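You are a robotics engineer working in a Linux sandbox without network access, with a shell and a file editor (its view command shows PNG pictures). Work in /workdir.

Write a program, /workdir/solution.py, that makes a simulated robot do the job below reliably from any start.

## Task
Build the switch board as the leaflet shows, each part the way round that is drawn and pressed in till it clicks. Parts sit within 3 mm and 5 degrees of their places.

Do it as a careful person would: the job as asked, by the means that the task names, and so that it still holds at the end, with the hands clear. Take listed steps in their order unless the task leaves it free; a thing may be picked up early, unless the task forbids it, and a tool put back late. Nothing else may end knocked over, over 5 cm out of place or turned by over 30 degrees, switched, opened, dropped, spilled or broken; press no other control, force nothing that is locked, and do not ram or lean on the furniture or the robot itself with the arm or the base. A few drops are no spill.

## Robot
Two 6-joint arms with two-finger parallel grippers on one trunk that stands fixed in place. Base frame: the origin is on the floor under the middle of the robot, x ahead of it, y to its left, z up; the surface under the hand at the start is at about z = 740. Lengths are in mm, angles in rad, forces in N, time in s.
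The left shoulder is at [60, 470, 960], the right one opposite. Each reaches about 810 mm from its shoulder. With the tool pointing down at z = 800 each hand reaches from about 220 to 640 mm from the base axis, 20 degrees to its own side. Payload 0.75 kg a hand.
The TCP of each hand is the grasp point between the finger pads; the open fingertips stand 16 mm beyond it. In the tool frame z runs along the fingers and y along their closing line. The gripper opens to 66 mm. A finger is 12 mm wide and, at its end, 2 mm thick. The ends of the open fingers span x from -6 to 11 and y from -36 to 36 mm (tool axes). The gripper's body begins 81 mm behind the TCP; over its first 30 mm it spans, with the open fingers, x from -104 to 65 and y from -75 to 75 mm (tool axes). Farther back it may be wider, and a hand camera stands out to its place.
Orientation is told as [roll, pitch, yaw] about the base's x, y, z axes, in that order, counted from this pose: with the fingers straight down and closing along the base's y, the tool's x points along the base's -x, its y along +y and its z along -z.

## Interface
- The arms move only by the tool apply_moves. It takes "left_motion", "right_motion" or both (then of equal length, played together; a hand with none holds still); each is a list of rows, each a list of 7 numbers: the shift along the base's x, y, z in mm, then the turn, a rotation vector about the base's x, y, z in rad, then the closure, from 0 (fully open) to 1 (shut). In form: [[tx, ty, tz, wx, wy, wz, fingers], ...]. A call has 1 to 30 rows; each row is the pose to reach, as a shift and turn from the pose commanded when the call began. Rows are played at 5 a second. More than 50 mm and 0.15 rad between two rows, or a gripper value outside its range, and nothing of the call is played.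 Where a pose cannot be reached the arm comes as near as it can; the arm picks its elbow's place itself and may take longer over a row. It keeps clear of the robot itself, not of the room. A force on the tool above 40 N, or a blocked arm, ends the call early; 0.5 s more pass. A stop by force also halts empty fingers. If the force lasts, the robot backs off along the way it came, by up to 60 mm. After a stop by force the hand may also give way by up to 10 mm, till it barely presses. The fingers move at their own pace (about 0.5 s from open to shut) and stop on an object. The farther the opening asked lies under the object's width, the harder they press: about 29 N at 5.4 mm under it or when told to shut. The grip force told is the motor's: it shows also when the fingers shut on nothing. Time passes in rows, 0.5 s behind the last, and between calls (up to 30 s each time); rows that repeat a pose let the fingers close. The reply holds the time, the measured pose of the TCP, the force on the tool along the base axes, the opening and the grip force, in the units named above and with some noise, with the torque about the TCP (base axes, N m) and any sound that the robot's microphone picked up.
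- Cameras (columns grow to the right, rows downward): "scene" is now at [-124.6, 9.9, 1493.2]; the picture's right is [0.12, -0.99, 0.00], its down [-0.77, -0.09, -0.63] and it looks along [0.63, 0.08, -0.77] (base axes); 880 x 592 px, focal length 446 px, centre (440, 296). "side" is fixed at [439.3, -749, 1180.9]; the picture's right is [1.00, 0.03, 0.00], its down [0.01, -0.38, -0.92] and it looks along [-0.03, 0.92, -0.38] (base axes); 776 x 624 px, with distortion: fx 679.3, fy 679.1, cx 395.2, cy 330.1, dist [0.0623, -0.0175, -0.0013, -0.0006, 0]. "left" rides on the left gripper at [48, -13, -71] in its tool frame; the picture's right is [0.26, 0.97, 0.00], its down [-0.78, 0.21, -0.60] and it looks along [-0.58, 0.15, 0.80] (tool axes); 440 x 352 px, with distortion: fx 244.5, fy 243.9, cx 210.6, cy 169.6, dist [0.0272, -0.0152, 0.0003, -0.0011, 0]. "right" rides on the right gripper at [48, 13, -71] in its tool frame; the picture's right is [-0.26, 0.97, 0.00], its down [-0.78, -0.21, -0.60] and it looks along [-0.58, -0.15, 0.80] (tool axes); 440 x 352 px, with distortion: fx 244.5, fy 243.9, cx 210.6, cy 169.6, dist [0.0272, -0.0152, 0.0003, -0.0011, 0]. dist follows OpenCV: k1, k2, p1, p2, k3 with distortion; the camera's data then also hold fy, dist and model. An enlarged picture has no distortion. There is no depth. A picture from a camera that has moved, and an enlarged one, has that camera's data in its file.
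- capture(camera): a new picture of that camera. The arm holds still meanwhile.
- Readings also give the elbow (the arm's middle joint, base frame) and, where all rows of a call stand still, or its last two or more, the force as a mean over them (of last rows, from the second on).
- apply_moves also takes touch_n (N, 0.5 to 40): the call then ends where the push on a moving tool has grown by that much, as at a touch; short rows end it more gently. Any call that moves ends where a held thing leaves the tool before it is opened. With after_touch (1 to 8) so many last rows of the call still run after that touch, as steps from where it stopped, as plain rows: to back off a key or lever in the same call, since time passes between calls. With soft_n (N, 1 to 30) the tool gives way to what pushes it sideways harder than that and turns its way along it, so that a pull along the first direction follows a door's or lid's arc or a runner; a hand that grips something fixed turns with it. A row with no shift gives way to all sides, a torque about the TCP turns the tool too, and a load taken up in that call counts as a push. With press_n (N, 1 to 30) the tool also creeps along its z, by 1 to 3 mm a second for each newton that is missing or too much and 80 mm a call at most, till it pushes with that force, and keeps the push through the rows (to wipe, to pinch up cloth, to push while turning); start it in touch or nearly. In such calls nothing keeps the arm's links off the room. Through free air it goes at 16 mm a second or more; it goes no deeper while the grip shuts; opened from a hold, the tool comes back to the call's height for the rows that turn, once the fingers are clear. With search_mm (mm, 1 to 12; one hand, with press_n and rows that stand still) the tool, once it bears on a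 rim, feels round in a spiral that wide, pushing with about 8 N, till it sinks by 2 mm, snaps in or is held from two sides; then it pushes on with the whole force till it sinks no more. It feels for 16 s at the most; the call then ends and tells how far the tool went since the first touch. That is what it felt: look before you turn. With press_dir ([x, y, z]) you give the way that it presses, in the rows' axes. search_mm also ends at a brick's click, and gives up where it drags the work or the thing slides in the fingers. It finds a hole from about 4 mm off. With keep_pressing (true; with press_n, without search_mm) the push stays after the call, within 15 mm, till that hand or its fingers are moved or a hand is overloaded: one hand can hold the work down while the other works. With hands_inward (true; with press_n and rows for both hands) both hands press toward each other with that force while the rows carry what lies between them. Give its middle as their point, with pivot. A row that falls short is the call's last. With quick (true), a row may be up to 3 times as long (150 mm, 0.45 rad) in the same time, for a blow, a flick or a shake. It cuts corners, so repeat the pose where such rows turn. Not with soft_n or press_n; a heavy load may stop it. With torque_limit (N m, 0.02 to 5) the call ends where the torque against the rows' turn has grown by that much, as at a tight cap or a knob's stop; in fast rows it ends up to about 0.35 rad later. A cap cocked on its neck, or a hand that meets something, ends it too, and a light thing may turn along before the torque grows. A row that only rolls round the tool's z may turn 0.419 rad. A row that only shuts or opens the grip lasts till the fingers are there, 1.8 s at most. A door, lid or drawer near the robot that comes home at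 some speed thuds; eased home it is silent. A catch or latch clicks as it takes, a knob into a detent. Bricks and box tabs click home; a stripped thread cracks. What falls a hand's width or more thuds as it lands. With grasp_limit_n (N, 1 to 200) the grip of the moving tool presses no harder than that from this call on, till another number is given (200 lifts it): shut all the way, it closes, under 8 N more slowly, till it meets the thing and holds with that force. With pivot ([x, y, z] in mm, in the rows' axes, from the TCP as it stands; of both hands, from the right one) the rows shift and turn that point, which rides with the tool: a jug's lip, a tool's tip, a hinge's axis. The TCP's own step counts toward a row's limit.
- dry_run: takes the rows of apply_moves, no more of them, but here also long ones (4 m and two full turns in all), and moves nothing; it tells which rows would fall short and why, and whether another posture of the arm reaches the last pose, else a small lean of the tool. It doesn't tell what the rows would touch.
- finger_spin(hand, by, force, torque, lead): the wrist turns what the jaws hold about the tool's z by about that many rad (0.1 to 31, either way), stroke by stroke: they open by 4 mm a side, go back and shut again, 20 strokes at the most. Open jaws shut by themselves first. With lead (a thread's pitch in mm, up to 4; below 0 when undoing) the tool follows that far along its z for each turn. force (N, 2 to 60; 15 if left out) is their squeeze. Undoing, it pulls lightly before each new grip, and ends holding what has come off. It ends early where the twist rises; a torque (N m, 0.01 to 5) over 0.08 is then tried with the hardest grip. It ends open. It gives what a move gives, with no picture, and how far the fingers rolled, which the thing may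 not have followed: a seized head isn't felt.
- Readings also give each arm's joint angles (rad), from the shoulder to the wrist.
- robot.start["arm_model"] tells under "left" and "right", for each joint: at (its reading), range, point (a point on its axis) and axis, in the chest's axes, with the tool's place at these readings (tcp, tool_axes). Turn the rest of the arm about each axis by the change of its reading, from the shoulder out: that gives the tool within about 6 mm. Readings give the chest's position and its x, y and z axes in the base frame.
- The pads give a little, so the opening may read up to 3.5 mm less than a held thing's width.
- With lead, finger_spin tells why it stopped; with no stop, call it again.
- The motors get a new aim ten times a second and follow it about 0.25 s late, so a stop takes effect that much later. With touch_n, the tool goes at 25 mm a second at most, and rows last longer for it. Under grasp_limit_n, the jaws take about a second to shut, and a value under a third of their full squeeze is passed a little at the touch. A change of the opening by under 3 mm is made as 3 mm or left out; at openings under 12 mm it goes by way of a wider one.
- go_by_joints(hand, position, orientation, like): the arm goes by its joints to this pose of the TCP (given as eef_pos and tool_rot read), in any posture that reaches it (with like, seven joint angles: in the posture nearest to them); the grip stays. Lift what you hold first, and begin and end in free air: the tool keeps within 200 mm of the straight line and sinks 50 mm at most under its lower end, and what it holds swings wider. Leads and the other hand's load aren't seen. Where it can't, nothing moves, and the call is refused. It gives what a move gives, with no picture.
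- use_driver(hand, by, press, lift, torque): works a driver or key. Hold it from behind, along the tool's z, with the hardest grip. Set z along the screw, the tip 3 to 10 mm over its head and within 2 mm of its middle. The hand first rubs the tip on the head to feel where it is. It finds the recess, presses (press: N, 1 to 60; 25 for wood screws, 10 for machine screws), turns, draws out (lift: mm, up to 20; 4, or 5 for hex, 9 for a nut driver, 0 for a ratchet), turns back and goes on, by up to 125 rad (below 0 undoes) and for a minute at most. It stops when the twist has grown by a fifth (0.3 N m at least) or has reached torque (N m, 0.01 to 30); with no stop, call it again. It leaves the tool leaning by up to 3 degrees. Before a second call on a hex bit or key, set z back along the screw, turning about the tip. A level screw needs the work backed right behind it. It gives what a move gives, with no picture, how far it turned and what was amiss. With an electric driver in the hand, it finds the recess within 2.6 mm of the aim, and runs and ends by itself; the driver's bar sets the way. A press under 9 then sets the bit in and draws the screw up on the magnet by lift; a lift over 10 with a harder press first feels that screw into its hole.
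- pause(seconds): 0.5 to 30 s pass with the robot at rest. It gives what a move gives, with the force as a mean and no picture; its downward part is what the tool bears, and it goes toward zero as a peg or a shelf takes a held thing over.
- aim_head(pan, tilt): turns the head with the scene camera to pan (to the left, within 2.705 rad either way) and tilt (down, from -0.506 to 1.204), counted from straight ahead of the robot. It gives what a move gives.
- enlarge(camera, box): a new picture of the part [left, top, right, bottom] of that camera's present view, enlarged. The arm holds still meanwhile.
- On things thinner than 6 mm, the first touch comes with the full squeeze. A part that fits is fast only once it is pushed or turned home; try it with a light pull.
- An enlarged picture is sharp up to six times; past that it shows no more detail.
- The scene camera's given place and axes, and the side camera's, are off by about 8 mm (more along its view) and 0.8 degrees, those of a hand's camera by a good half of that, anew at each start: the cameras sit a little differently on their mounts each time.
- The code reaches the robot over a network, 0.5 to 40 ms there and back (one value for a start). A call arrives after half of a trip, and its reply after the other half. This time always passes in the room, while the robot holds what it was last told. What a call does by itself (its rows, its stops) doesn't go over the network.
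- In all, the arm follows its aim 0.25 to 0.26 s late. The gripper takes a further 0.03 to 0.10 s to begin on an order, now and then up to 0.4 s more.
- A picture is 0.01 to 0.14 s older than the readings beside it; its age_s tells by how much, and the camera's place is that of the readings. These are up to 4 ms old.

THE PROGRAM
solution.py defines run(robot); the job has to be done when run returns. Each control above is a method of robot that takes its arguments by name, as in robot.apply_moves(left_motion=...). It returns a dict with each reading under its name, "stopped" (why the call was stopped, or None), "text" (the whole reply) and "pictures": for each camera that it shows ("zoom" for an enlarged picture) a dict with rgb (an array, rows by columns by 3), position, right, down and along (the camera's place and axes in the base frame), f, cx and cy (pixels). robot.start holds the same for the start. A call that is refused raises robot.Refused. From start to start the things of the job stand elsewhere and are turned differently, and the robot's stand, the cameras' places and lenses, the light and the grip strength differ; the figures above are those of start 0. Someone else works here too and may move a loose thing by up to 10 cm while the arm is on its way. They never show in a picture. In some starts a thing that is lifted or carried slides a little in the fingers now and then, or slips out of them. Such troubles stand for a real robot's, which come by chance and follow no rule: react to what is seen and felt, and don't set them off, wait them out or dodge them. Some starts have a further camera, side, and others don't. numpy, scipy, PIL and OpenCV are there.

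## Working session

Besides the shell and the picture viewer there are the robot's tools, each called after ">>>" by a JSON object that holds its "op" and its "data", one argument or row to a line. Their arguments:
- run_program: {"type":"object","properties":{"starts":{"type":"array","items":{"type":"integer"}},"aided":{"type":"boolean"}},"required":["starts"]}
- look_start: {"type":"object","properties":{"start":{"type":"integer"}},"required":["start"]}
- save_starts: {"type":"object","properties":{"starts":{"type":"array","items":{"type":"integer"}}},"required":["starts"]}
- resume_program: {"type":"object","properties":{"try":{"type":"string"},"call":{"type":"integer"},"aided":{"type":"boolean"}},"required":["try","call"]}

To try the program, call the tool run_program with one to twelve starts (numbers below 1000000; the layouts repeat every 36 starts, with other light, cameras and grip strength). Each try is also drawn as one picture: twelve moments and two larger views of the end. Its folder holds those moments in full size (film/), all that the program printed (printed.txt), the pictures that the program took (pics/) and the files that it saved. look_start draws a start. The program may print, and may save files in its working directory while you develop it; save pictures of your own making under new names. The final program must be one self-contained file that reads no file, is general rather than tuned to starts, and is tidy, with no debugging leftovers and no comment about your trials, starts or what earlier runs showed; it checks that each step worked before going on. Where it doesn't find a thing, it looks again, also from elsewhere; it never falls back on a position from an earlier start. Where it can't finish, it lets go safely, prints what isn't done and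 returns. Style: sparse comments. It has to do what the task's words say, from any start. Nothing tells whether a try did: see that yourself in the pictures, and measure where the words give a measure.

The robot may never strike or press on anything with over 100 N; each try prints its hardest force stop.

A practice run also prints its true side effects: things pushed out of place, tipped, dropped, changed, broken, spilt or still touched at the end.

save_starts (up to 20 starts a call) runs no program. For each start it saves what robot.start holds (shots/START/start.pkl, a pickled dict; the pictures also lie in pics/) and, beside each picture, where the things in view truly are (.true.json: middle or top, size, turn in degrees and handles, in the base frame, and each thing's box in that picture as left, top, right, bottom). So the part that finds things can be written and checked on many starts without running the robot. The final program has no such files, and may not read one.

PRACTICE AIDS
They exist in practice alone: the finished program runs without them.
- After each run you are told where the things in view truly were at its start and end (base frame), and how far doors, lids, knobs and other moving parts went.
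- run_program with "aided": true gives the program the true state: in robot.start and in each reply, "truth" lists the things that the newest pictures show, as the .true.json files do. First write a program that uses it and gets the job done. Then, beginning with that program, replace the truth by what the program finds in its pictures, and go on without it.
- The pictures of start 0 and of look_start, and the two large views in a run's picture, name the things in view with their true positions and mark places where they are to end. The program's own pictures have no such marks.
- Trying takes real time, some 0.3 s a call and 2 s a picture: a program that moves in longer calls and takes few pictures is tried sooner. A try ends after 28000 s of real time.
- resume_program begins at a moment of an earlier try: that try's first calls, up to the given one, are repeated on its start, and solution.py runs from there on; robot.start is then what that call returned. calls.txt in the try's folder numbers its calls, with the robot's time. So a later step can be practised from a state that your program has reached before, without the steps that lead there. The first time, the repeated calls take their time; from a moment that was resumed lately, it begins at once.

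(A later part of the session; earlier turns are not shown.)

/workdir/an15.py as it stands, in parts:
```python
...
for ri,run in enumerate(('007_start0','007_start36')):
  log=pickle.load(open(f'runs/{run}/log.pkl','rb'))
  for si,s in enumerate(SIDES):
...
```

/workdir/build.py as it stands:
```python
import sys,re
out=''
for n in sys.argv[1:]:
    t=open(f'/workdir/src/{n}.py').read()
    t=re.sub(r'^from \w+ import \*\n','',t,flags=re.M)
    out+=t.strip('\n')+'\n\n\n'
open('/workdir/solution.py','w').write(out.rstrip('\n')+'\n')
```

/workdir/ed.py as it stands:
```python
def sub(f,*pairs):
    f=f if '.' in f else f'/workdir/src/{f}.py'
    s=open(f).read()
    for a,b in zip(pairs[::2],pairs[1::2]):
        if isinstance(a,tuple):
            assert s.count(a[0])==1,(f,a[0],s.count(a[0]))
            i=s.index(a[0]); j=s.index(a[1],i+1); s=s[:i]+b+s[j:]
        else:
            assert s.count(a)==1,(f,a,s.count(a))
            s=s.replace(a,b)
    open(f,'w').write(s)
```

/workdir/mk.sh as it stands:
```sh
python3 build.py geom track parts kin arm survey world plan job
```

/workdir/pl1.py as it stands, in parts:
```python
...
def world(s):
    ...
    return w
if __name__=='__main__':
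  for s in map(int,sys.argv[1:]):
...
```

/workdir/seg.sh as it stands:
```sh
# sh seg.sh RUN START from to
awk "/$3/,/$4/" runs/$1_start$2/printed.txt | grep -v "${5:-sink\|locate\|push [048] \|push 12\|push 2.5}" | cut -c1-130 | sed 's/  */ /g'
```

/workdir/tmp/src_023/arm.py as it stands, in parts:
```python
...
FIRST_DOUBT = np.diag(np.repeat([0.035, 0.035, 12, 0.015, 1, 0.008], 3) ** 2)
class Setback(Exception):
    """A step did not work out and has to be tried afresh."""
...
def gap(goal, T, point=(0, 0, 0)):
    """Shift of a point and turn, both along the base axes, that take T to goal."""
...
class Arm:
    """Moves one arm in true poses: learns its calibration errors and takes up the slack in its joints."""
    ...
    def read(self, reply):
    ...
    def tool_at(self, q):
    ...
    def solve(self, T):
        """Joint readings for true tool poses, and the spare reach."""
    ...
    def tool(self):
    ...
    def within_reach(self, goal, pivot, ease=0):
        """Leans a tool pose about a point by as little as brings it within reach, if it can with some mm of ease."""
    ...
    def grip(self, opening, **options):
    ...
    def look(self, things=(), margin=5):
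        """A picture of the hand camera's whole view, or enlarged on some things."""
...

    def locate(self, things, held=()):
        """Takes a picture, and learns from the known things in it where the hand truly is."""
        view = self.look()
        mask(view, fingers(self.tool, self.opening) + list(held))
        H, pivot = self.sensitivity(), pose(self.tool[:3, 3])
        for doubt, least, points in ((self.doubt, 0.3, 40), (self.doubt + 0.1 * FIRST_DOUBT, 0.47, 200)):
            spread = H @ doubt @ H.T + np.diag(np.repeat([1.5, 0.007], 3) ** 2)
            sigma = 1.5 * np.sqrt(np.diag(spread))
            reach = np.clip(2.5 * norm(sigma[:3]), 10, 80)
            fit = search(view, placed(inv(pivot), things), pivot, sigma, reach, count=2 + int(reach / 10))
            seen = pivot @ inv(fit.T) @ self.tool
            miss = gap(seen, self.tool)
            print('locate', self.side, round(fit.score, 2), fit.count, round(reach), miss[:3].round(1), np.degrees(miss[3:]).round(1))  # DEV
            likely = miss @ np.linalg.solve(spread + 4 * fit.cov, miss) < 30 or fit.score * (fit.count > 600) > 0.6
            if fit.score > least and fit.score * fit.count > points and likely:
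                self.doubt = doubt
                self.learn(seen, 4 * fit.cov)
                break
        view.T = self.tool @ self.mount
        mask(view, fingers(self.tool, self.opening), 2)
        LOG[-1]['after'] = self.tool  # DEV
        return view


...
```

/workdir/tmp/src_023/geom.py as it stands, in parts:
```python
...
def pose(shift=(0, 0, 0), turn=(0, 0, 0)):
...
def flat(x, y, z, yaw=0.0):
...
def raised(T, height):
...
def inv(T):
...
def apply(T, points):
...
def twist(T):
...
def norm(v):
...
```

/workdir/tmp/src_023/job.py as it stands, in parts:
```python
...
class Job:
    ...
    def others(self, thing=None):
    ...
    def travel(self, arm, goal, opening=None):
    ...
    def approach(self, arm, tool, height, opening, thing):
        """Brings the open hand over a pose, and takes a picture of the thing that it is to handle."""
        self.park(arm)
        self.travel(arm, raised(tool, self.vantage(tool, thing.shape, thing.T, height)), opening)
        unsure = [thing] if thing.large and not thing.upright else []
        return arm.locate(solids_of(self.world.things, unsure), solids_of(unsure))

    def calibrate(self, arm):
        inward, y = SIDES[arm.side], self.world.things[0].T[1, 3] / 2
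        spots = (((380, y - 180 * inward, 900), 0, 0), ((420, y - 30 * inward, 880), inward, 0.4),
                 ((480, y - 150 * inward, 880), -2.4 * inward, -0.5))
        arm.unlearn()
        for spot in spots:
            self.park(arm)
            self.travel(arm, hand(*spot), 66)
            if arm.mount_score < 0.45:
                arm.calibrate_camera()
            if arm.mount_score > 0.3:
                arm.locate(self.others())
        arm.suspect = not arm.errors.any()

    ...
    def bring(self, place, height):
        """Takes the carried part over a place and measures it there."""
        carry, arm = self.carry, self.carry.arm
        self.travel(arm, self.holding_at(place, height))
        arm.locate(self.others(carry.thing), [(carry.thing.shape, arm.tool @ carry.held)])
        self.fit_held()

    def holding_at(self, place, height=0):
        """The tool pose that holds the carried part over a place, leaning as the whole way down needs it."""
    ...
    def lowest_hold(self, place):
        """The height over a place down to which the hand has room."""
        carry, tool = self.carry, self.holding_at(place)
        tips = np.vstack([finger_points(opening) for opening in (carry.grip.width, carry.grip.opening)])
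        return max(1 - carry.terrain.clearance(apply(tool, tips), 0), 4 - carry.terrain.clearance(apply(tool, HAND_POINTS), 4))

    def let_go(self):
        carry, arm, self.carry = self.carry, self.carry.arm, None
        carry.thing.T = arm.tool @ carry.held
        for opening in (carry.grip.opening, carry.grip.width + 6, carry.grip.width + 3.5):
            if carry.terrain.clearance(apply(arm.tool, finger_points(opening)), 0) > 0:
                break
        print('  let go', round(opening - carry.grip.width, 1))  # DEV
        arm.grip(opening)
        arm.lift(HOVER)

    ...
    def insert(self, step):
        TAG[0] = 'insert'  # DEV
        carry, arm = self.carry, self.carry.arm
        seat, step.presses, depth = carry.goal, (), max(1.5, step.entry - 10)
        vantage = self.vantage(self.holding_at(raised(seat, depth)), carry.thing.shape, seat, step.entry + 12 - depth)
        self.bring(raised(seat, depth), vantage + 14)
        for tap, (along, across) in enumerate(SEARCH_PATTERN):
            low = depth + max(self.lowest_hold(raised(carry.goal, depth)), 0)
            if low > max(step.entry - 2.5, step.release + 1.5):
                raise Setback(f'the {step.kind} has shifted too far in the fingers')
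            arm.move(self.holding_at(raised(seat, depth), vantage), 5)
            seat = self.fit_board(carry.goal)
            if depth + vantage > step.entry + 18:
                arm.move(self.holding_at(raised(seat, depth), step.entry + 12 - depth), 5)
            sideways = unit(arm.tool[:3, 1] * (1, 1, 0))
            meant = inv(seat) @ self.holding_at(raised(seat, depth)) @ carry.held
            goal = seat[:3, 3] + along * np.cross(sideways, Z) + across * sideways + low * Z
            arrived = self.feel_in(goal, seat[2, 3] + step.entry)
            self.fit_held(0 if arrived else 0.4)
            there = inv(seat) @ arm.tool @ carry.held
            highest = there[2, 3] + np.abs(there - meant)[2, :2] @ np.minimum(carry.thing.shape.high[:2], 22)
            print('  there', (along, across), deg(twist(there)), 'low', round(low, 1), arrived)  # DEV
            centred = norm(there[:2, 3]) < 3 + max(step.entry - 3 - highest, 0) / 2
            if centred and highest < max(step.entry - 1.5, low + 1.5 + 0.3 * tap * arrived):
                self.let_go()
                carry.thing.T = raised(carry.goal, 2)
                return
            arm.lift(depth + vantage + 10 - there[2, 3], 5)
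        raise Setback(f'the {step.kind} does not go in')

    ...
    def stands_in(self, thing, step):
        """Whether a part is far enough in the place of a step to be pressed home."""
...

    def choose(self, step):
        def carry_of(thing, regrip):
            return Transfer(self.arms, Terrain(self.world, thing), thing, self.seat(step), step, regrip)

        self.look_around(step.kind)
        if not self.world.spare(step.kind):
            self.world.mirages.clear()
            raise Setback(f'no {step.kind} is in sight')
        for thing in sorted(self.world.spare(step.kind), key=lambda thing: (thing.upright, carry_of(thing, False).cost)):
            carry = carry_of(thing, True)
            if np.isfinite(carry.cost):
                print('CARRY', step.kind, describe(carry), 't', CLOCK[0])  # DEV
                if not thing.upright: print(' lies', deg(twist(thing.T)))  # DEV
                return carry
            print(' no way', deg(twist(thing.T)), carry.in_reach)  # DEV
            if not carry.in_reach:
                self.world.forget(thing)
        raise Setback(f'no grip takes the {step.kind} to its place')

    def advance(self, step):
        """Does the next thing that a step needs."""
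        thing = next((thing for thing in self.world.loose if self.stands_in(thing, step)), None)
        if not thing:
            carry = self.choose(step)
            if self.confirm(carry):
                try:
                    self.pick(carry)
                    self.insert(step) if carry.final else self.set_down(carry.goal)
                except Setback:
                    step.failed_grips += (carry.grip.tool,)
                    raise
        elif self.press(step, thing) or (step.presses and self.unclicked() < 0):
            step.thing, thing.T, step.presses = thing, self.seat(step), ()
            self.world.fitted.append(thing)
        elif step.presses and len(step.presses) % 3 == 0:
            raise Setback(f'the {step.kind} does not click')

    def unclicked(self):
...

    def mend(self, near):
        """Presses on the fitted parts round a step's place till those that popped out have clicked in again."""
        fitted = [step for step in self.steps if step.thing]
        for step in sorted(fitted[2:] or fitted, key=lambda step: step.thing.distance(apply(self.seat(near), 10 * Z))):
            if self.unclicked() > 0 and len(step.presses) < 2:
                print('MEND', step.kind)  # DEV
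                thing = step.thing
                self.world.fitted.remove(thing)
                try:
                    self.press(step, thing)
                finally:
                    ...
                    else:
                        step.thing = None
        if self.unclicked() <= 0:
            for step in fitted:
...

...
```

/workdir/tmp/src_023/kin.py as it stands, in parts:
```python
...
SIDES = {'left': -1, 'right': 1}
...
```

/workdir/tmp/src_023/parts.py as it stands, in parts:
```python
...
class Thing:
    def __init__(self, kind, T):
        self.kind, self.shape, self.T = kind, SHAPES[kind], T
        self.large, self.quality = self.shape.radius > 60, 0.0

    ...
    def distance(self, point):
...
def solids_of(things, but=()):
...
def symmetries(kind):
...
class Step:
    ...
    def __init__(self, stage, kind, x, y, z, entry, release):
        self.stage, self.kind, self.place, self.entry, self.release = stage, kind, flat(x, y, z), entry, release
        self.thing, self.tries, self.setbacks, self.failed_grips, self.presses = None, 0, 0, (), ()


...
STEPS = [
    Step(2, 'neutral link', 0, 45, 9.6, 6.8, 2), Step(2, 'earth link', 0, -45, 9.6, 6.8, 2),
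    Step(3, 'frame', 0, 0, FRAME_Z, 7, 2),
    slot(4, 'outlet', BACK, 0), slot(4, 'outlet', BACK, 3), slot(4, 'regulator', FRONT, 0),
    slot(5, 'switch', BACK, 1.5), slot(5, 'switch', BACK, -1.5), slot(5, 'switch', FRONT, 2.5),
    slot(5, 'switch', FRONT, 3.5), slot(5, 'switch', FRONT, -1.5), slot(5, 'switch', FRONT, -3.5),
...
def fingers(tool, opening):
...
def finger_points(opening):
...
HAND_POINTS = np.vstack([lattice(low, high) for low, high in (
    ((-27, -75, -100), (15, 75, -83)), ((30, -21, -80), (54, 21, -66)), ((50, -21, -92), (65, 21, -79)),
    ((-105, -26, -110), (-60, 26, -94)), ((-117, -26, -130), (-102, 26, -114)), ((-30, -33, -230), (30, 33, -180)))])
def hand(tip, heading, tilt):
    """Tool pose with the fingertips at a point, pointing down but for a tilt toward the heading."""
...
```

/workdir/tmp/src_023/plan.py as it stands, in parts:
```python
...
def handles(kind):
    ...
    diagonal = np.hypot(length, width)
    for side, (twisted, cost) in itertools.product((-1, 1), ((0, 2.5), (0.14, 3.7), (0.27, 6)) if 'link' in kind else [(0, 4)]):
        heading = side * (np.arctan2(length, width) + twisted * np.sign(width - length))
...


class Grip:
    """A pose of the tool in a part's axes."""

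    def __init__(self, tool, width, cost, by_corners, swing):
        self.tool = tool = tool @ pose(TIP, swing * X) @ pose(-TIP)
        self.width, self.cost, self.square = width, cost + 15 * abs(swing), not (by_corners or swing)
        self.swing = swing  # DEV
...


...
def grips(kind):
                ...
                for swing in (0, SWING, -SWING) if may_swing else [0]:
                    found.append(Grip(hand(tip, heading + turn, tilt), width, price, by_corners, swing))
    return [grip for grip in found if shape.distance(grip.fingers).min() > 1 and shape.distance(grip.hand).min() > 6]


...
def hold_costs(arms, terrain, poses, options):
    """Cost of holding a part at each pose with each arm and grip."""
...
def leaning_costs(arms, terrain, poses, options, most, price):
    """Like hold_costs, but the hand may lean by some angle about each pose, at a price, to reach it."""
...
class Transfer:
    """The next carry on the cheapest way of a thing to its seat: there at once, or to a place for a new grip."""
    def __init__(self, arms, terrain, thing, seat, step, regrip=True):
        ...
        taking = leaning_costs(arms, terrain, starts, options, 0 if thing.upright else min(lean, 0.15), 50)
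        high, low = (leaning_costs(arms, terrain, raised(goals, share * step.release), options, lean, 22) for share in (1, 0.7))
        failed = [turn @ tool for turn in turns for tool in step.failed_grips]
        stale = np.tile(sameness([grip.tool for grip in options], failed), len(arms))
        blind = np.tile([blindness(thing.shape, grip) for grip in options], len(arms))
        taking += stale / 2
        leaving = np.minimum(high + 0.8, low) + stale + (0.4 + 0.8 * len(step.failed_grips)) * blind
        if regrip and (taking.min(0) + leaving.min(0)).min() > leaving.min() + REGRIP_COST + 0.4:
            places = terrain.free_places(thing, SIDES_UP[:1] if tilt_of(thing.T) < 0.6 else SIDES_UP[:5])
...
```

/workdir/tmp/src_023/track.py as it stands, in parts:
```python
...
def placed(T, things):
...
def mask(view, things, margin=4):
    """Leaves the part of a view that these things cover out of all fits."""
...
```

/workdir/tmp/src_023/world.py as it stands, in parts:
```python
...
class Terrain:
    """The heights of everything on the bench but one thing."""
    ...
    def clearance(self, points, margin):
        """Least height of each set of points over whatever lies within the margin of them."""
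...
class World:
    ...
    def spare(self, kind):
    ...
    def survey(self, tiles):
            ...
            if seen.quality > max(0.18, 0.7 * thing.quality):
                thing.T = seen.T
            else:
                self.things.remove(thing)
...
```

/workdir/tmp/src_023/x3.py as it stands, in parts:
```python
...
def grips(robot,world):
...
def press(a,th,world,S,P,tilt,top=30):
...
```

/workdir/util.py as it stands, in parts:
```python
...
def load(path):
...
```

```bash
cd /workdir && export OMP_NUM_THREADS=1 OPENBLAS_NUM_THREADS=1; cat > pl4.py <<'E'
# pl4.py RUN_startN layout step... : options with the arm errors learned in that run
from pl1 import *
from scipy.optimize import least_squares
def arms_of(run):
    L=pickle.load(open(f'runs/{run}/log.pkl','rb')); arms=[]
    for side in SIDES:
        a=Arm.__new__(Arm); a.side=side; a.parked=False; a.q=np.zeros(6)
        E=[e for e in L if e.get('side')==side and 'goal' in e][30:]; E=E[::max(1,len(E)//40)]
        def res(x):
            a.errors=x*np.sqrt(np.diag(FIRST_DOUBT))
            return np.r_[np.concatenate([gap(e['tool'],a.tool_at(e['q']))*np.repeat([1,200],3) for e in E]),x]
        res(least_squares(res,np.zeros(18)).x); arms.append(a)
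    box=[e for e in L if e.get('note')=='world'][0]['things'][0][1]
    return arms,box
if __name__=='__main__':
  arms,boxT=arms_of(sys.argv[1]); s=int(sys.argv[2]); want=list(map(int,sys.argv[3:]))
  w=world(s); box=w.things[0]; box.T=boxT
  for a in arms: print(a.side,np.degrees(a.errors[:6]).round(1),a.errors[6:9].round(1))
  for i,st in enumerate(STEPS):
    seat=box.T@st.place; th=[t for t in w.loose if t.kind==st.kind][0]
    if i in want:
        opt=grips(st.kind); ter=Terrain(w,th); print('--',s,st.kind,st.place[:2,3]); best={}
        turns=[0*X]+[m*apply(flat(0,0,0,-a),X) for a in np.linspace(0,2*np.pi,13)[:-1] for m in (.07,.13,.2)]
        for turn in turns:
            goals=[raised(pose(seat[:3,3],turn)@pose(-seat[:3,3])@seat@t,st.release) for t in symmetries(st.kind)]
            C=hold_costs(arms,ter,goals,opt); c=C.min(0)
            for j in np.flatnonzero(np.isfinite(c)):
                g=opt[j%len(opt)]; a=arms[j//len(opt)]; key=(a.side[0],round(g.width),bool(g.swing),round(float(norm(turn)),2))
                v=(round(c[j]+22*norm(turn),1).item(),round(np.degrees(np.arccos(-g.tool[2,2]))*np.sign(-g.tool[2,0]+1e-9)),round(float(a.solve(goals[C[:,j].argmin()]@g.tool)[1])),tuple(turn[:2].round(2).tolist()))
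                best[key]=min(best.get(key,v),v)
        print('; '.join(f'{k[0]} w{k[1]}{"~"*k[2]} lean{v[3]} t{v[1]} s{v[2]} c{v[0]}' for k,v in sorted(best.items(),key=lambda kv:kv[1])[:14]))
    th.T=seat; w.fitted.append(th)
E
python3 pl4.py 023_start66 30 13 12 16 7;  python3 pl4.py 023_start86 14 13 16
```

```text
left [-0.3 -0.7  0.5  1.3 -3.8 -0.7] [ -6.4 -12.5  -1.4]
right [ 0.2  0.8 -0.6 -0.5 -0.1 -2.8] [  3.9 -11.7   0.4]
-- 30 switch [ 45.   -33.75]
l w22~ lean(0.0, 0.0) t-55 s23 c1.4; l w22 lean(0.0, 0.0) t-55 s10 c1.7; l w22 lean(-0.07, -0.0) t-55 s17 c2.5; l w22~ lean(-0.06, 0.03) t-55 s26 c2.8; l w22 lean(-0.13, -0.0) t-55 s23 c3.5; l w22~ lean(-0.13, -0.0) t-55 s35 c4.0; l w50 lean(0.0, 0.0) t55 s7 c4.1; l w50 lean(0.04, -0.06) t55 s13 c4.8; l w22 lean(-0.2, -0.0) t-55 s29 c4.9; l w22~ lean(-0.17, 0.1) t-55 s32 c5.6; l w50 lean(0.0, -0.13) t48 s15 c5.7; l w50 lean(0.0, -0.2) t48 s24 c6.9
-- 30 fuse base [ 45.   -56.25]
l w22~ lean(-0.0, 0.07) t62 s7 c5.0; l w22~ lean(-0.07, 0.11) t62 s10 c5.5; l w50 lean(0.0, -0.07) t55 s4 c6.5; l w50 lean(0.0, -0.13) t55 s11 c6.8; l w22~ lean(-0.1, 0.17) t62 s10 c6.9; l w50 lean(0.0, -0.2) t48 s13 c7.7
-- 30 neon [ 45.   -78.75]
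l w22~ lean(-0.11, -0.07) t-55 s4 c6.6; r w22~ lean(0.2, 0.0) t55 s4 c8.4; r w50 lean(0.0, -0.2) t-55 s4 c9.4
-- 30 fuse carrier [ 45.   -56.25]
l w14~ lean(-0.07, -0.0) t-55 s9 c4.0; l w14~ lean(-0.11, 0.06) t-55 s9 c5.2; l w14~ lean(-0.1, 0.17) t62 s6 c7.5; l w14 lean(-0.17, 0.1) t62 s4 c7.7; l w35 lean(0.0, -0.13) t55 s6 c7.8; l w35 lean(0.0, -0.2) t48 s8 c8.4
left [ 1.1 -0.1 -0.  -3.4 -0.7  0.5] [ 3.7 -1.6 -5. ]
right [-0.4  0.2  0.3  2.4 -0.5  0.4] [ 4.6 -2.6  0.8]
-- 14 neon [ 45.   -78.75]
l w22~ lean(-0.06, -0.04) t-55 s9 c4.1; l w22~ lean(-0.13, -0.0) t-55 s14 c4.8; l w22 lean(-0.2, -0.0) t-55 s8 c6.4; l w22~ lean(-0.17, 0.1) t-55 s12 c6.5; l w50 lean(0.0, -0.07) t55 s4 c6.7; l w50 lean(0.07, -0.11) t55 s6 c7.3; l w50 lean(0.0, -0.2) t48 s11 c7.9; r w50 lean(0.0, -0.2) t-55 s4 c9.5
-- 14 fuse carrier [ 45.   -56.25]
l w14~ lean(0.0, 0.0) t-55 s13 c1.9; l w14~ lean(-0.03, -0.06) t-55 s19 c3.0; l w14 lean(-0.06, -0.04) t-55 s7 c3.6; l w14 lean(-0.13, -0.0) t-55 s12 c4.1; l w14~ lean(-0.11, 0.06) t-55 s20 c4.3; l w35 lean(0.0, 0.0) t55 s3 c5.2; l w35 lean(0.0, -0.07) t55 s11 c5.4; l w14 lean(-0.17, 0.1) t-55 s11 c5.8; l w14~ lean(-0.1, 0.17) t62 s17 c6.0; l w35 lean(0.07, -0.11) t55 s13 c6.2; l w35 lean(0.0, -0.2) t48 s18 c7.3
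```

```bash
cd /workdir && export OMP_NUM_THREADS=1 OPENBLAS_NUM_THREADS=1; cat > pl5.py <<'E'
from pl4 import *
arms,boxT=arms_of('023_start66')
for first in (0,1):
    w=world(30); box=w.things[0]; box.T=boxT
    for i,st in enumerate(STEPS[:13-first]):
        th=[t for t in w.loose if t.kind==st.kind][0]; th.T=box.T@st.place; w.fitted.append(th)
    st=STEPS[13]; th=w.spare('neon')[0]; ter=Terrain(w,th); seat=box.T@st.place
    print('neon first' if first else 'neon second')
    for tilt in (55,62,70,80,-55,-62):
      out=''
      for swing in (0,.09,.18):
        best=None
        for turn in (0,np.pi):
          for sw in (swing,-swing):
            t=np.radians(tilt); slide=-np.sign(t)*13.2
            g=Grip(hand(apply(flat(0,0,21+5*abs(np.sin(t)),turn),slide*X),turn,t),21.8,0,False,sw)
            T=raised(seat,12); sp=float(arms[0].solve(T@g.tool)[1])
            v=(round(sp),round(float(ter.clearance(apply(T,g.fingers),0)),1),round(float(ter.clearance(apply(T,g.hand),4)),1),round(float(arms[0].solve(T@g.tool)[0][4]),2))
            best=max(best or v,v)
        out+=f'  sw{swing}: {best}'
      print(tilt,out)
E
python3 pl5.py
```

```text
neon second
55   sw0: (-24, 4.5, 10.8, 0.92)  sw0.09: (-11, 3.6, 11.0, 0.81)  sw0.18: (1, 2.7, 7.9, 0.7)
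62   sw0: (-21, 4.5, -0.7, 0.88)  sw0.09: (-7, 3.7, -0.5, 0.76)  sw0.18: (5, 3.0, -3.1, 0.64)
70   sw0: (-22, 4.5, -13.7, 0.88)  sw0.09: (-8, 3.9, -13.6, 0.77)  sw0.18: (4, 3.4, -15.5, 0.66)
80   sw0: (-34, -0.5, -29.6, 0.96)  sw0.09: (-19, -1.3, -29.6, 0.87)  sw0.18: (-7, -0.0, -39.1, 0.78)
-55   sw0: (-23, 4.5, 37.1, 0.91)  sw0.09: (-10, 3.6, 34.7, 0.81)  sw0.18: (3, 2.7, 31.9, 0.69)
-62   sw0: (-21, 4.5, 25.1, 0.88)  sw0.09: (-7, 3.7, 23.2, 0.76)  sw0.18: (5, 3.0, 20.9, 0.64)
neon first
55   sw0: (-24, 13.7, 10.8, 0.92)  sw0.09: (-11, 14.9, 11.0, 0.81)  sw0.18: (1, 13.1, 7.9, 0.7)
62   sw0: (-21, 10.9, -0.7, 0.88)  sw0.09: (-7, 11.6, -0.5, 0.76)  sw0.18: (5, 10.1, -3.1, 0.64)
70   sw0: (-22, 7.6, -13.7, 0.88)  sw0.09: (-8, 7.7, -13.6, 0.77)  sw0.18: (4, 6.6, -15.5, 0.66)
80   sw0: (-34, -0.5, -29.6, 0.96)  sw0.09: (-19, -1.3, -29.6, 0.87)  sw0.18: (-7, -0.0, -39.1, 0.78)
-55   sw0: (-23, 9.9, 21.4, 0.91)  sw0.09: (-10, 11.1, 20.5, 0.81)  sw0.18: (3, 9.2, 20.4, 0.69)
-62   sw0: (-21, 7.2, 2.1, 0.88)  sw0.09: (-7, 7.4, 1.9, 0.76)  sw0.18: (5, 6.0, 2.3, 0.64)
```

```bash
cd /workdir && export OMP_NUM_THREADS=1 OPENBLAS_NUM_THREADS=1; sed -i 's/key=lambda kv:kv\[1\])\[:14\]/key=lambda kv:kv[1])[:6]/' pl4.py; python3 pl4.py 023_start66 30 1 ;  python3 pl4.py 023_start86 14 1; python3 pl4.py 023_start85 13 0 1; python3 pl4.py 023_start82 10 0 1; for r in 021 022 023; do python3 brief.py $r | grep '^==\|link . w5[12]\|link . w[0-9]*~' | cut -c1-150 | tr '\n' ';' | sed 's/\(== [0-9]*;\)*== /\n== /g; s/SETBACK //g'; done
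```

```text
left [-0.3 -0.7  0.5  1.3 -3.8 -0.7] [ -6.4 -12.5  -1.4]
right [ 0.2  0.8 -0.6 -0.5 -0.1 -2.8] [  3.9 -11.7   0.4]
-- 30 earth link [  0. -45.]
l w52 lean(0.0, 0.0) t-40 s16 c2.1; l w51 lean(0.0, 0.0) t-40 s20 c2.5; l w52 lean(-0.04, 0.06) t-48 s27 c3.2; l w50~ lean(0.0, 0.0) t-40 s8 c3.3; l w50~ lean(-0.07, -0.0) t-40 s16 c3.3; l w51 lean(-0.06, 0.03) t-40 s22 c3.9
left [ 1.1 -0.1 -0.  -3.4 -0.7  0.5] [ 3.7 -1.6 -5. ]
right [-0.4  0.2  0.3  2.4 -0.5  0.4] [ 4.6 -2.6  0.8]
-- 14 earth link [  0. -45.]
l w52 lean(0.0, 0.0) t-40 s27 c1.8; l w50~ lean(0.0, 0.0) t40 s17 c2.1; l w51 lean(0.0, 0.0) t-40 s31 c2.5; l w50~ lean(-0.04, 0.06) t-40 s17 c2.9; l w52 lean(-0.04, 0.06) t-40 s24 c3.2; l w50 lean(-0.06, 0.03) t-40 s10 c3.7
left [-0.4  0.7 -0.6 -1.6 -0.7 -1.9] [-17.6  -2.1  -0.8]
right [ 0.9  0.5  0.2 -0.   1.1 -1.4] [ 8.5 -1.6 -0.8]
-- 13 neutral link [ 0. 45.]
l w50~ lean(0.0, 0.0) t40 s17 c2.8; l w50 lean(0.04, -0.06) t30 s15 c3.1; l w14~ lean(0.04, -0.06) t30 s13 c3.4; l w50~ lean(0.03, 0.06) t-44 s13 c3.7; l w50 lean(0.13, 0.0) t-40 s15 c3.9; l w14~ lean(0.07, -0.11) t30 s20 c4.4
-- 13 earth link [  0. -45.]
l w52 lean(-0.06, 0.03) t-48 s4 c5.5; l w51 lean(-0.04, 0.06) t-48 s7 c6.1; l w52 lean(-0.13, -0.0) t-44 s9 c6.2; l w51 lean(-0.11, -0.07) t-40 s11 c6.4; l w52 lean(-0.17, -0.1) t-40 s14 c7.5; l w51 lean(-0.17, -0.1) t-40 s18 c7.9
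left [ 0.   0.   0.2 -0.5 -1.2 -1.6] [-7.2 -1.8 -0.3]
right [ 1.4 -0.1  0.5 -5.5  0.5 -0.5] [2.2 3.6 2.1]
-- 10 neutral link [ 0. 45.]
l w50~ lean(0.0, 0.0) t40 s16 c2.9; l w50 lean(0.04, -0.06) t30 s14 c3.1; l w14~ lean(0.04, -0.06) t30 s14 c3.4; l w50~ lean(0.03, 0.06) t-44 s13 c3.8; l w50 lean(0.13, 0.0) t-40 s15 c3.9; l w14~ lean(0.07, -0.11) t30 s20 c4.4
-- 10 earth link [  0. -45.]
l w51 lean(-0.07, -0.0) t-44 s8 c6.3; l w51 lean(-0.11, -0.07) t-40 s10 c6.5; l w52 lean(-0.06, 0.03) t-48 s3 c6.9; l w52 lean(-0.13, -0.0) t-44 s8 c6.9; l w52 lean(-0.2, -0.0) t-40 s10 c7.9; l w51 lean(-0.1, 0.17) t-55 s12 c9.1

== 38 !around left 380 420 missing ['neutral link'] !around left 300 200 missing ['neutral link'] !around left 460 180 missing ['neutral link'] !aroun;
== 41 !around left 380 420 missing ['neutral link'] !around left 300 200 missing ['neutral link'] !around left 460 180 missing ['neutral link'] !aroun;
== 42 !around left 380 420 missing ['neutral link'] !around left 300 200 missing ['neutral link'] !around left 460 180 missing ['neutral link'] !aroun;
== 44 !around left 380 420 missing ['neutral link'] !around left 300 200 missing ['neutral link'] !around left 460 180 missing ['neutral link'] !aroun;
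== 46;248 earth link L w51 t-44 s35,1 |z4.3 P44 snap18;
== 49;198 earth link L w52 t-44 s186,-4 |z6.5 (held 0.41 [1.4, 0.1, 1.4, 0.1, 3.8, 1.2]) |z4.3 P48 snap15;
== 50;193 earth link L w52 t-40 s250,24 |z1.7 P40 snap18;
== 60;238 earth link L w50~ t-30 s132,30 (held 0.33 [-0.1, -0.1, 0.6, -2.9, -0.5, -0.2]) |z1.7 P40 snap18;
== 58;
== 66;204 earth link L w52 t-40 s94,15 |z6.4 (held 0.41 [-0.3, -0.0, 3.8, 0.0, 16.1, 1.0]) |z3.4 (held 0.46 [3.0, 0.3, -3.9, 0.3, -2.6, 0.6]) |z4.5 (held 0.;328 earth link L w52 t-40 s90,14 (held 0.43 [0.7, 0.3, 1.7, -2.5, 1.7, 2.9]) (held 0.35 [0.2, 0.1, -0.2, -0.4, 2.7, 0.4]) |z2.6 P44;397 earth link L w52 t-40 s19,14 !lies [611.4 31.6 761.9 -0.1 -1.2 0.5] P40 snap15;
== 67;200 earth link L w52 t-40 s27,25 (held 0.45 [0.1, 0.1, 0.9, -0.4, 2.8, -0.2]) |z1.8 P40;264 earth link L w52 t-40 s27,25 !lies [609.8 51.9 756.2 -0.2 -0.2 -179.9] (held 0.45 [-1.1, -0.1, 4.2, 2.0, 16.3, 2.0]) (held 0.44 [2.1, 0.1, -2.6, -;357 earth link L w52 t-40 s27,25 !lies [612.2 52.7 755.3 0.5 -1.3 0.4] (held 0.12 [-2.8, 0.1, -2.6, 0.9, 0.7, 1.2]) !the earth link does not s;418 earth link L w50~ t40 s281,16 |z2.9 P40 snap18;
== 68;206 earth link L w14~ t40 s382,19 (held 0.41 [-0.3, -0.1, -0.3, -2.6, 0.4, -0.5]) (held 0.46 [0.2, 0.0, -0.4, -3.6, -0.0, -0.4]) |z2.3 P40 snap21;
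== 82;203 earth link L w51 t-44 s34,-0 !the earth link has shifted too far in the fingers !survey: missing ['earth link'] box [602. 39.] !around lef;296 earth link L w52 t30 s-2,97 stage !lies [560.8 23.9 751.9 0.2 2.3 10.7] (held 0.38 [0.4, -0.3, -0.5, 1.2, 4.0, -0.8]);338 earth link L w51 t-44 s88,-0 !stopped in row 8 (left hand): the held thing left the tool; the com;378 earth link L w51 t-44 s167,-0 !the fingers missed the earth link;463 earth link L w51 t-44 s92,-0 !the earth link has shifted too far in the fingers;988 earth link L w51 t-44 s261,1 !the fingers missed the earth link;1016 earth link L w52 t-40 s331,-12 |z3.8 P44 snap18;
== 85;283 neutral link L w14~ t30 s57,5 (held 0.48 [-0.3, -0.5, -0.6, -3.3, 0.6, -0.6]) !the neutral link has shifted too far in the fingers (held 0;390 neutral link L w14~ t30 s55,8 !the neutral link has shifted too far in the fingers;537 earth link L w51 t-44 s166,1 !the fingers missed the earth link;631 earth link L w52 t-44 s122,-5 |z2.8 P48 P44 snap18;
== 86;198 earth link L w50~ t40 s234,15 |z1.9 P40 P40 snap21;
== 96;198 earth link L w50~ t-30 s131,30 |z7.7 |z2.4 P40 snap21;
```

```bash
cd /workdir && export OMP_NUM_THREADS=1 OPENBLAS_NUM_THREADS=1; sh seg.sh 023 85 'STEP neutral' 'STEP earth' 'sink\|locate\|push\|survey\|fit \|opening\|let go\|camera' | cut -c1-110 | head -50; cat > pl6.py <<'E'
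from pl4 import *
run='023_start85'
arms,boxT=arms_of(run); L=pickle.load(open(f'runs/{run}/log.pkl','rb'))
w=world(13); box=w.things[0]; box.T=boxT; st=STEPS[0]; th=w.spare(st.kind)[0]; ter=Terrain(w,th); place=raised(box.T@st.place,1.5)
for i,e in enumerate(L):
    if e.get('note')=='held' and e['kind']==st.kind:
        p=next(x for x in L[i::-1] if x.get('pic'))
        if p['tag']!='insert': continue
        held=inv(p['tool'])@e['T']; a=arms[p['side']=='right']; out=''
        for ease in (11,6,0):
            tool=a.within_reach(place@inv(held),place[:3,3],ease); o=p['opening']+1
            tips=np.vstack([finger_points(k) for k in (o,o+10)])
            out+=f" ease{ease} lean {twist(tool@held@inv(place))[3:5].round(2)} f{1-ter.clearance(apply(tool,tips),0):.1f} h{4-ter.clearance(apply(tool,HAND_POINTS),4):.1f};"
        print(p['time'],out)
E
python3 pl6.py
```

```text
STEP neutral link [ 0. 45.]
CARRY neutral link right cost 4.30 w 14 tilt -15 tip 0 [ 0. 0. 10.] spare 219,66 stage [376. -86.] t 80.7
 at grip [ 1.1 0.3 0.4 0.4 -0.3 -0.4]
 held 0.47 [-1.4 -0. -0.6 -0.2 -0.1 0.3] open 12.9
 set down [-0.1 -0.1 -0.5 0.5 -0.2 0. ]
CARRY neutral link left cost 3.26 w 50 tilt 30 tip 0 [ 0. 0. 11.] spare 39,13 FINAL t 121.4
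 at grip [-1. 0.7 -0.5 -0.1 0.3 0.2]
 held 0.41 [-0.9 0. 0. 0. 0.3 -0.1] open 48.6
SETBACK the neutral link has shifted too far in the fingers
 held 0.41 [-0.7 -0. 0.1 0.2 0.2 0. ] open 48.6
 set down [-0.3 1.5 -0.2 0.7 0.1 -0. ]
 found []
CARRY neutral link left cost 4.97 w 50 tilt 30 tip 0 [ 0. 0. 11.] spare 36,12 FINAL t 180.4
 at grip [ 0.1 0.5 -0.5 0.2 -0. 0.2]
 held 0.41 [-0.9 0. 0.4 -0. 0.3 0.1] open 48.6
SETBACK the neutral link has shifted too far in the fingers
 held 0.4 [-0.7 -0. 0.5 0. 0.1 0.2] open 48.6
 set down [-0.3 0.8 -0.5 -0.1 -0.3 -0.1]
 found [('fuse base', np.float64(0.56), [383.0, 34.0, 755.0], 0)]
CARRY neutral link right cost 5.56 w 14 tilt 0 tip 0 [0. 0. 8.] spare 105,55 stage [368. -14.] t 240.8
 at grip [-0. -0.2 0.3 -0.5 0.4 0. ]
 held 0.44 [-0.2 -0.1 0.3 -0.6 -0.1 0.1] open 12.9
 set down [-1.3 -1.4 -0.7 0.6 -0.2 -0.2]
CARRY neutral link left cost 4.55 w 14 tilt 30 tip -0.09 [ -0. -16. 11.] spare 57,5 FINAL t 283.0
 at grip [ 0.1 -1.4 0.7 0.5 0.3 0.1]
 held 0.48 [-0.3 -0.5 -0.6 -3.3 0.6 -0.6] open 12.9
SETBACK the neutral link has shifted too far in the fingers
 held 0.48 [-0.3 -0.4 -0.2 -3.6 0.1 -0.5] open 12.9
 set down [-0. 0.8 -0.6 -0.5 0.1 0. ]
 found []
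CARRY neutral link left cost 5.74 w 14 tilt 30 tip -0.09 [ -0. -16. 11.] spare 55,8 FINAL t 390.6
 at grip [-0.3 -0.4 0.1 0.3 0.3 0. ]
 held 0.44 [-0.2 -0.5 -0.7 -2. 0.5 -0.8] open 12.9
SETBACK the neutral link has shifted too far in the fingers
 held 0.45 [-0.7 -0.4 0.2 -2.1 0.2 -0.8] open 12.9
 set down [-0.7 -0.1 -0.2 -0.1 0.2 0.1]
 found []
CARRY neutral link left cost 6.35 w 50 tilt 30 tip 0 [ 0. 0. 11.] spare 99,12 FINAL t 457.8
 at grip [ 0.9 0.5 -0.2 0.8 0.6 0.4]
 held 0.43 [-0.4 0. -0.2 0.1 0.2 -0.2] open 48.6
 board 0.35 575 [ 0.4 -0.3 -0.1 -0.1 0.1 -0.1]
 held 0.43 [-0.6 0.1 0.2 -0. 0.2 -0.2] open 48.6
 there (0, 0) [ 1.4 -0.3 2.4 0.6 0.6 0.6] low 1.5 False
 press left tilt 40 spare 47
 heard: snap
STEP earth link [ 0. -45.]
149.7  ease11 lean [-0.  0.] f-1.4 h-11.9; ease6 lean [-0.  0.] f-1.4 h-11.9; ease0 lean [-0.  0.] f-1.4 h-11.9;Traceback (most recent call last):
  File "/workdir/pl6.py", line 11, in <module>
    tool=a.within_reach(place@inv(held),place[:3,3],ease); o=p['opening']+1
  File "/workdir/src/arm.py", line 197, in within_reach
    raise Setback('the place is out of reach with this grip')
arm.Setback: the place is out of reach with this grip
```

```bash
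cd /workdir && export OMP_NUM_THREADS=1 OPENBLAS_NUM_THREADS=1; python3 - <<'E'
s=open('pl6.py').read()
s=s.replace("out=''\n","out=''; place=max((place@t for t in symmetries(st.kind)),key=lambda P:a.solve(P@inv(held))[1])\n").replace("(11,6,0)","(11,0)").replace("p['opening']+1","round(p['opening']+1.3)")
s=s.replace(""" h{4""",""" f6 {1-ter.clearance(apply(tool,finger_points(o+6)),0):.1f} h{4""")
open('pl6.py','w').write(s)
E
python3 pl6.py
```

```text
149.7  ease11 lean [-0.  0.] f3.9 f6 -1.4 h-11.9; ease0 lean [-0.  0.] f3.9 f6 -1.4 h-11.9;
209.8  ease11 lean [-0.  0.] f4.3 f6 -1.1 h-11.4; ease0 lean [-0.  0.] f4.3 f6 -1.1 h-11.4;
315.7  ease11 lean [-0.03 -0.06] f4.6 f6 4.4 h-37.7; ease0 lean [-0.03 -0.04] f4.1 f6 3.9 h-37.7;
425.1  ease11 lean [-0.03 -0.04] f4.7 f6 4.5 h-39.2; ease0 lean [-0.   -0.03] f2.7 f6 2.5 h-37.0;
487.0  ease11 lean [-0.  0.] f-0.6 f6 -0.6 h-10.0; ease0 lean [-0.  0.] f-0.6 f6 -0.6 h-10.0;
504.2  ease11 lean [-0. -0.] f-0.8 f6 -0.8 h-10.3; ease0 lean [-0. -0.] f-0.8 f6 -0.8 h-10.3;
```

```bash
cd /workdir && export OMP_NUM_THREADS=1 OPENBLAS_NUM_THREADS=1; cat > e1.py <<'E'
from ed import sub
sub('arm',
('    def locate(self, things, held=()):','        H, pivot = '),
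'''    def locate(self, things, movable, hidden):
        """Takes a picture, and learns from the known things in it where the hand truly is.

        A large correction is taken only from a good fit, and not from the movable things."""
        view = self.look()
        mask(view, fingers(self.tool, self.opening) + hidden)
''',
'''        for doubt, least, points in ((self.doubt, 0.3, 40), (self.doubt + 0.1 * FIRST_DOUBT, 0.47, 200)):
''','''        for doubt, marks, others, least, points in ((self.doubt, things + movable, [], 0.3, 40),
                                                    (self.doubt + 0.1 * FIRST_DOUBT, things, movable, 0.47, 120)):
''',
'''placed(inv(pivot), things), pivot, sigma, reach, count=2 + int(reach / 10))''','''placed(inv(pivot), marks), pivot, sigma, reach, others, 2 + int(reach / 10))''')
sub('parts','self.large, self.quality = self.shape.radius > 60, 0.0','self.large, self.quality, self.handled = self.shape.radius > 60, 0.0, False',
'''        self.thing, self.tries, self.setbacks, self.failed_grips, self.presses = None, 0, 0, (), ()
''','''        self.thing, self.has_clicked = None, False
        self.tries, self.setbacks, self.failed_grips, self.presses = 0, 0, (), ()
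''')
sub('world','''                thing.T = seen.T
''','''                thing.T, thing.handled = seen.T, False
''')
sub('plan','((0, 2.5), (0.14, 3.7), (0.27, 6))','((0, 4), (0.14, 7), (0.27, 9))',
('        high, low = (leaning_costs','        failed = '),
'''        levels = (0.7 * step.release, 0), (step.release, 0.8), (step.entry - 3, 2)
        leaving = np.min([leaning_costs(arms, terrain, raised(goals, height), options, lean, 22) + price
                          for height, price in levels], 0)
''',
'''        taking += stale / 2
        leaving = np.minimum(high + 0.8, low) + stale + (0.4 + 0.8 * len(step.failed_grips)) * blind
''','''        steep = np.tile([grip.tilt > 0.9 and thing.shape.radius > 25 for grip in options], len(arms))
        taking += stale / 2
        leaving += stale + (0.4 + 0.8 * len(step.failed_grips)) * blind + 0.6 * steep
''',
'def __init__(self, tool, width, cost, by_corners, swing):','def __init__(self, tool, tilt, width, cost, by_corners, swing):',
'self.width, self.cost, self.square = width,','self.tilt, self.width, self.cost, self.square = tilt, width,',
'Grip(hand(tip, heading + turn, tilt), width,','Grip(hand(tip, heading + turn, tilt), tilt, width,')
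sub('job',
'''        unsure = [thing] if thing.large and not thing.upright else []
        return arm.locate(solids_of(self.world.things, unsure), solids_of(unsure))
''','''        return self.locate(arm)

    def locate(self, arm):
        """Lets a hand take its bearings from the things whose places are known, and returns its picture."""
        carried = [self.carry.thing] if self.carry else []
        large = [thing for thing in self.world.loose if thing.large and thing not in carried]
        unsure = [thing for thing in large if thing.handled or not thing.upright]
        hidden = solids_of(unsure) + [(thing.shape, arm.tool @ self.carry.held) for thing in carried]
        return arm.locate(solids_of(self.world.things, large + carried), solids_of(large, unsure), hidden)
''',
'arm.locate(self.others())','self.locate(arm)',
'''        carry, arm = self.carry, self.carry.arm
        self.travel(arm, self.holding_at(place, height))
        arm.locate(self.others(carry.thing), [(carry.thing.shape, arm.tool @ carry.held)])
''','''        self.travel(self.carry.arm, self.holding_at(place, height))
        self.locate(self.carry.arm)
''',
'for opening in (carry.grip.width, carry.grip.opening)])','for opening in (carry.grip.width, carry.grip.width + 6)])',
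'        carry.thing.T = arm.tool @ carry.held\n','        carry.thing.T, carry.thing.handled = arm.tool @ carry.held, True\n',
'centred = norm(there[:2, 3]) < 3 + max(step.entry - 3 - highest, 0) / 2','centred = norm(there[:2, 3]) < np.interp(step.entry - highest, (0.5, 1.5, 3, 13), (1.3 + 0.3 * tap, 3, 3, 8))',
'''        elif self.press(step, thing) or (step.presses and self.unclicked() < 0):
            step.thing, thing.T, step.presses = thing, self.seat(step), ()
''','''        elif self.press(step, thing) or (self.is_down(thing, step) and (step.has_clicked or self.unclicked() < 0)):
            step.thing, thing.T, step.presses, step.has_clicked = thing, self.seat(step), (), True
''',
'''    def choose(self, step):
''','''    def is_down(self, thing, step):
        """Whether a part has been pressed and lies at the level of its seat."""
        return bool(step.presses) and self.stands_in(thing, step) and (thing.T - self.seat(step))[2, 3] < 3

    def choose(self, step):
''',
('        fitted = [step for step in self.steps if step.thing]','        if self.unclicked() <= 0:'),
'''        fitted, box = [step for step in self.steps if step.thing], self.world.things[0]
        if any(norm((thing.middle - box.middle)[:2]) < 115 and not thing.upright for thing in self.world.loose):
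            return
        for step in sorted(fitted[2:] or fitted, key=lambda step: step.thing.distance(apply(self.seat(near), 10 * Z))):
            if self.unclicked() > 0 and len(step.presses) < 2:
                print('MEND', step.kind)  # DEV
                self.press_again(step)
''',
'''    def mend(self, near):
''','''    def press_again(self, step):
        thing, step.thing = step.thing, None
        self.world.fitted.remove(thing)
        try:
            self.press(step, thing)
        except Setback as setback:
            print(setback)
        if thing not in self.world.things or not self.stands_in(thing, step):
            raise Setback(f'the {step.kind} has come out')
        step.thing, thing.T = thing, self.seat(step)
        self.world.fitted.append(thing)

    def mend(self, near):
''')
E
python3 e1.py && sh mk.sh && sed -i 's/,turn,t),21.8/,turn,t),t,21.8/' pl5.py && cat > pl7.py <<'E'
# pl7.py RUN_startN layout: whole plan with that run's arms
from pl4 import *
for run,s in zip(sys.argv[1::2],map(int,sys.argv[2::2])):
    arms,boxT=arms_of(run); w=world(s); box=w.things[0]; D=boxT@inv(box.T); out=''; t0=time.time()
    for t in w.things: t.T=D@t.T
    for st in STEPS:
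        seat=box.T@st.place; c=[t for t in w.loose if t.kind==st.kind]
        th=min(c,key=lambda t:Transfer(arms,Terrain(w,t),t,seat,st,False).cost); d=[]
        for k in range(5):
            t=Transfer(arms,Terrain(w,th),th,seat,st); d.append(t); th.T=t.goal
            if t.final or not np.isfinite(t.cost): break
        th.T=seat; w.fitted.append(th)
        if d[-1].cost>2 or abs(d[-1].grip.tilt)>.9 or d[-1].grip.tilt<-.6: out+=f'\n   {st.kind} {st.place[:2,3].round()}: '+' > '.join(map(describe,d))
    print('==',run,round(time.time()-t0),out,flush=True)
E
(python3 pl7.py 023_start66 30 > tmp/a.txt &  python3 pl7.py 023_start85 13 > tmp/b.txt; wait); cat tmp/a.txt tmp/b.txt
```

```text
== 023_start66 99 
   earth link [  0. -45.]: l 5.4 w50 t-30 s59,145 stage > l 4.1 w50 t-40~ s105,8
   frame [0. 0.]: l 1.9 w11 t-44 s124,11
   switch [ 45. -34.]: l 3.2 w22 t55 s129,5
   fuse base [ 45. -56.]: l 7.0 w22 t-48~ s57,-3
   neon [ 45. -79.]: l 11.2 w22 t-48~ s318,-19
   fuse carrier [ 45. -56.]: l 6.3 w14 t55~ s177,1
   cover [0. 0.]: r 2.2 w19 t-48 s88,24
== 023_start85 92 
   neutral link [ 0. 45.]: r 4.5 w14 t-15 s220,55 stage > l 3.5 w50 t30 s52,11
   earth link [  0. -45.]: l 10.1 w52 t-44 s184,-5
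   outlet [45.  0.]: l 3.9 w44 t-48~ s251,10
   switch [ 45. -34.]: r 8.4 w22 t-48~ s128,-18
   fuse base [ 45. -56.]: r 5.7 w22 t55~ s45,3
   neon [ 45. -79.]: l 3.7 w22 t0 s123,66 stage > r 2.7 w22 t-48~ s53,15
   fuse carrier [ 45. -56.]: l 6.4 w14 t15 s246,72 stage > r 5.4 w14 t55~ s66,1
   cover [0. 0.]: r 1.9 w19 t-40 s102,47
```

```bash
cd /workdir && export OMP_NUM_THREADS=1 OPENBLAS_NUM_THREADS=1; for r in "023 85" "023 82" "021 49" "021 46"; do python3 brief.py $r | grep '^[0-9]* switch.* s[-0-9]*,\(-[0-9]*\|[0-9]\) ' | cut -c1-200; done; python3 pl4.py 023_start85 13 7
```

```text
1367 switch R w22~ t55 s146,-14 |z15.4 P55 snap15
1669 switch R w22~ t55 s61,-10 (held 0.74 [-0.3, -0.1, 0.1, -0.9, -2.6, 0.6]) |z15.5 |z15.4 (held 0.54 [-0.5, -0.1, 2.7, -1.4, 2.1, 2.8]) |z17.8 |z12.5 P55 snap15
519 switch R w22~ t55 s148,-13 |z11.6 P55 !SETBACK the switch is not where it was P55 P55 P55 snap12
582 switch R w22~ t55 s300,-10 !SETBACK stopped in row 2 (right hand): the force on the tool passed its lim pop !MEND frame P40 snap27 P55 snap12
left [-0.4  0.7 -0.6 -1.6 -0.7 -1.9] [-17.6  -2.1  -0.8]
right [ 0.9  0.5  0.2 -0.   1.1 -1.4] [ 8.5 -1.6 -0.8]
-- 13 switch [ 45.   -33.75]
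l w22~ lean(-0.11, -0.07) t-55 s9 c5.4; l w22~ lean(-0.06, -0.04) t55 s3 c5.7; r w22~ lean(0.11, -0.06) t-55 s4 c6.4; r w22~ lean(0.2, 0.0) t-55 s10 c6.7; r w50 lean(0.0, -0.13) t-55 s6 c7.3; l w22~ lean(-0.17, 0.1) t-55 s6 c7.5
```

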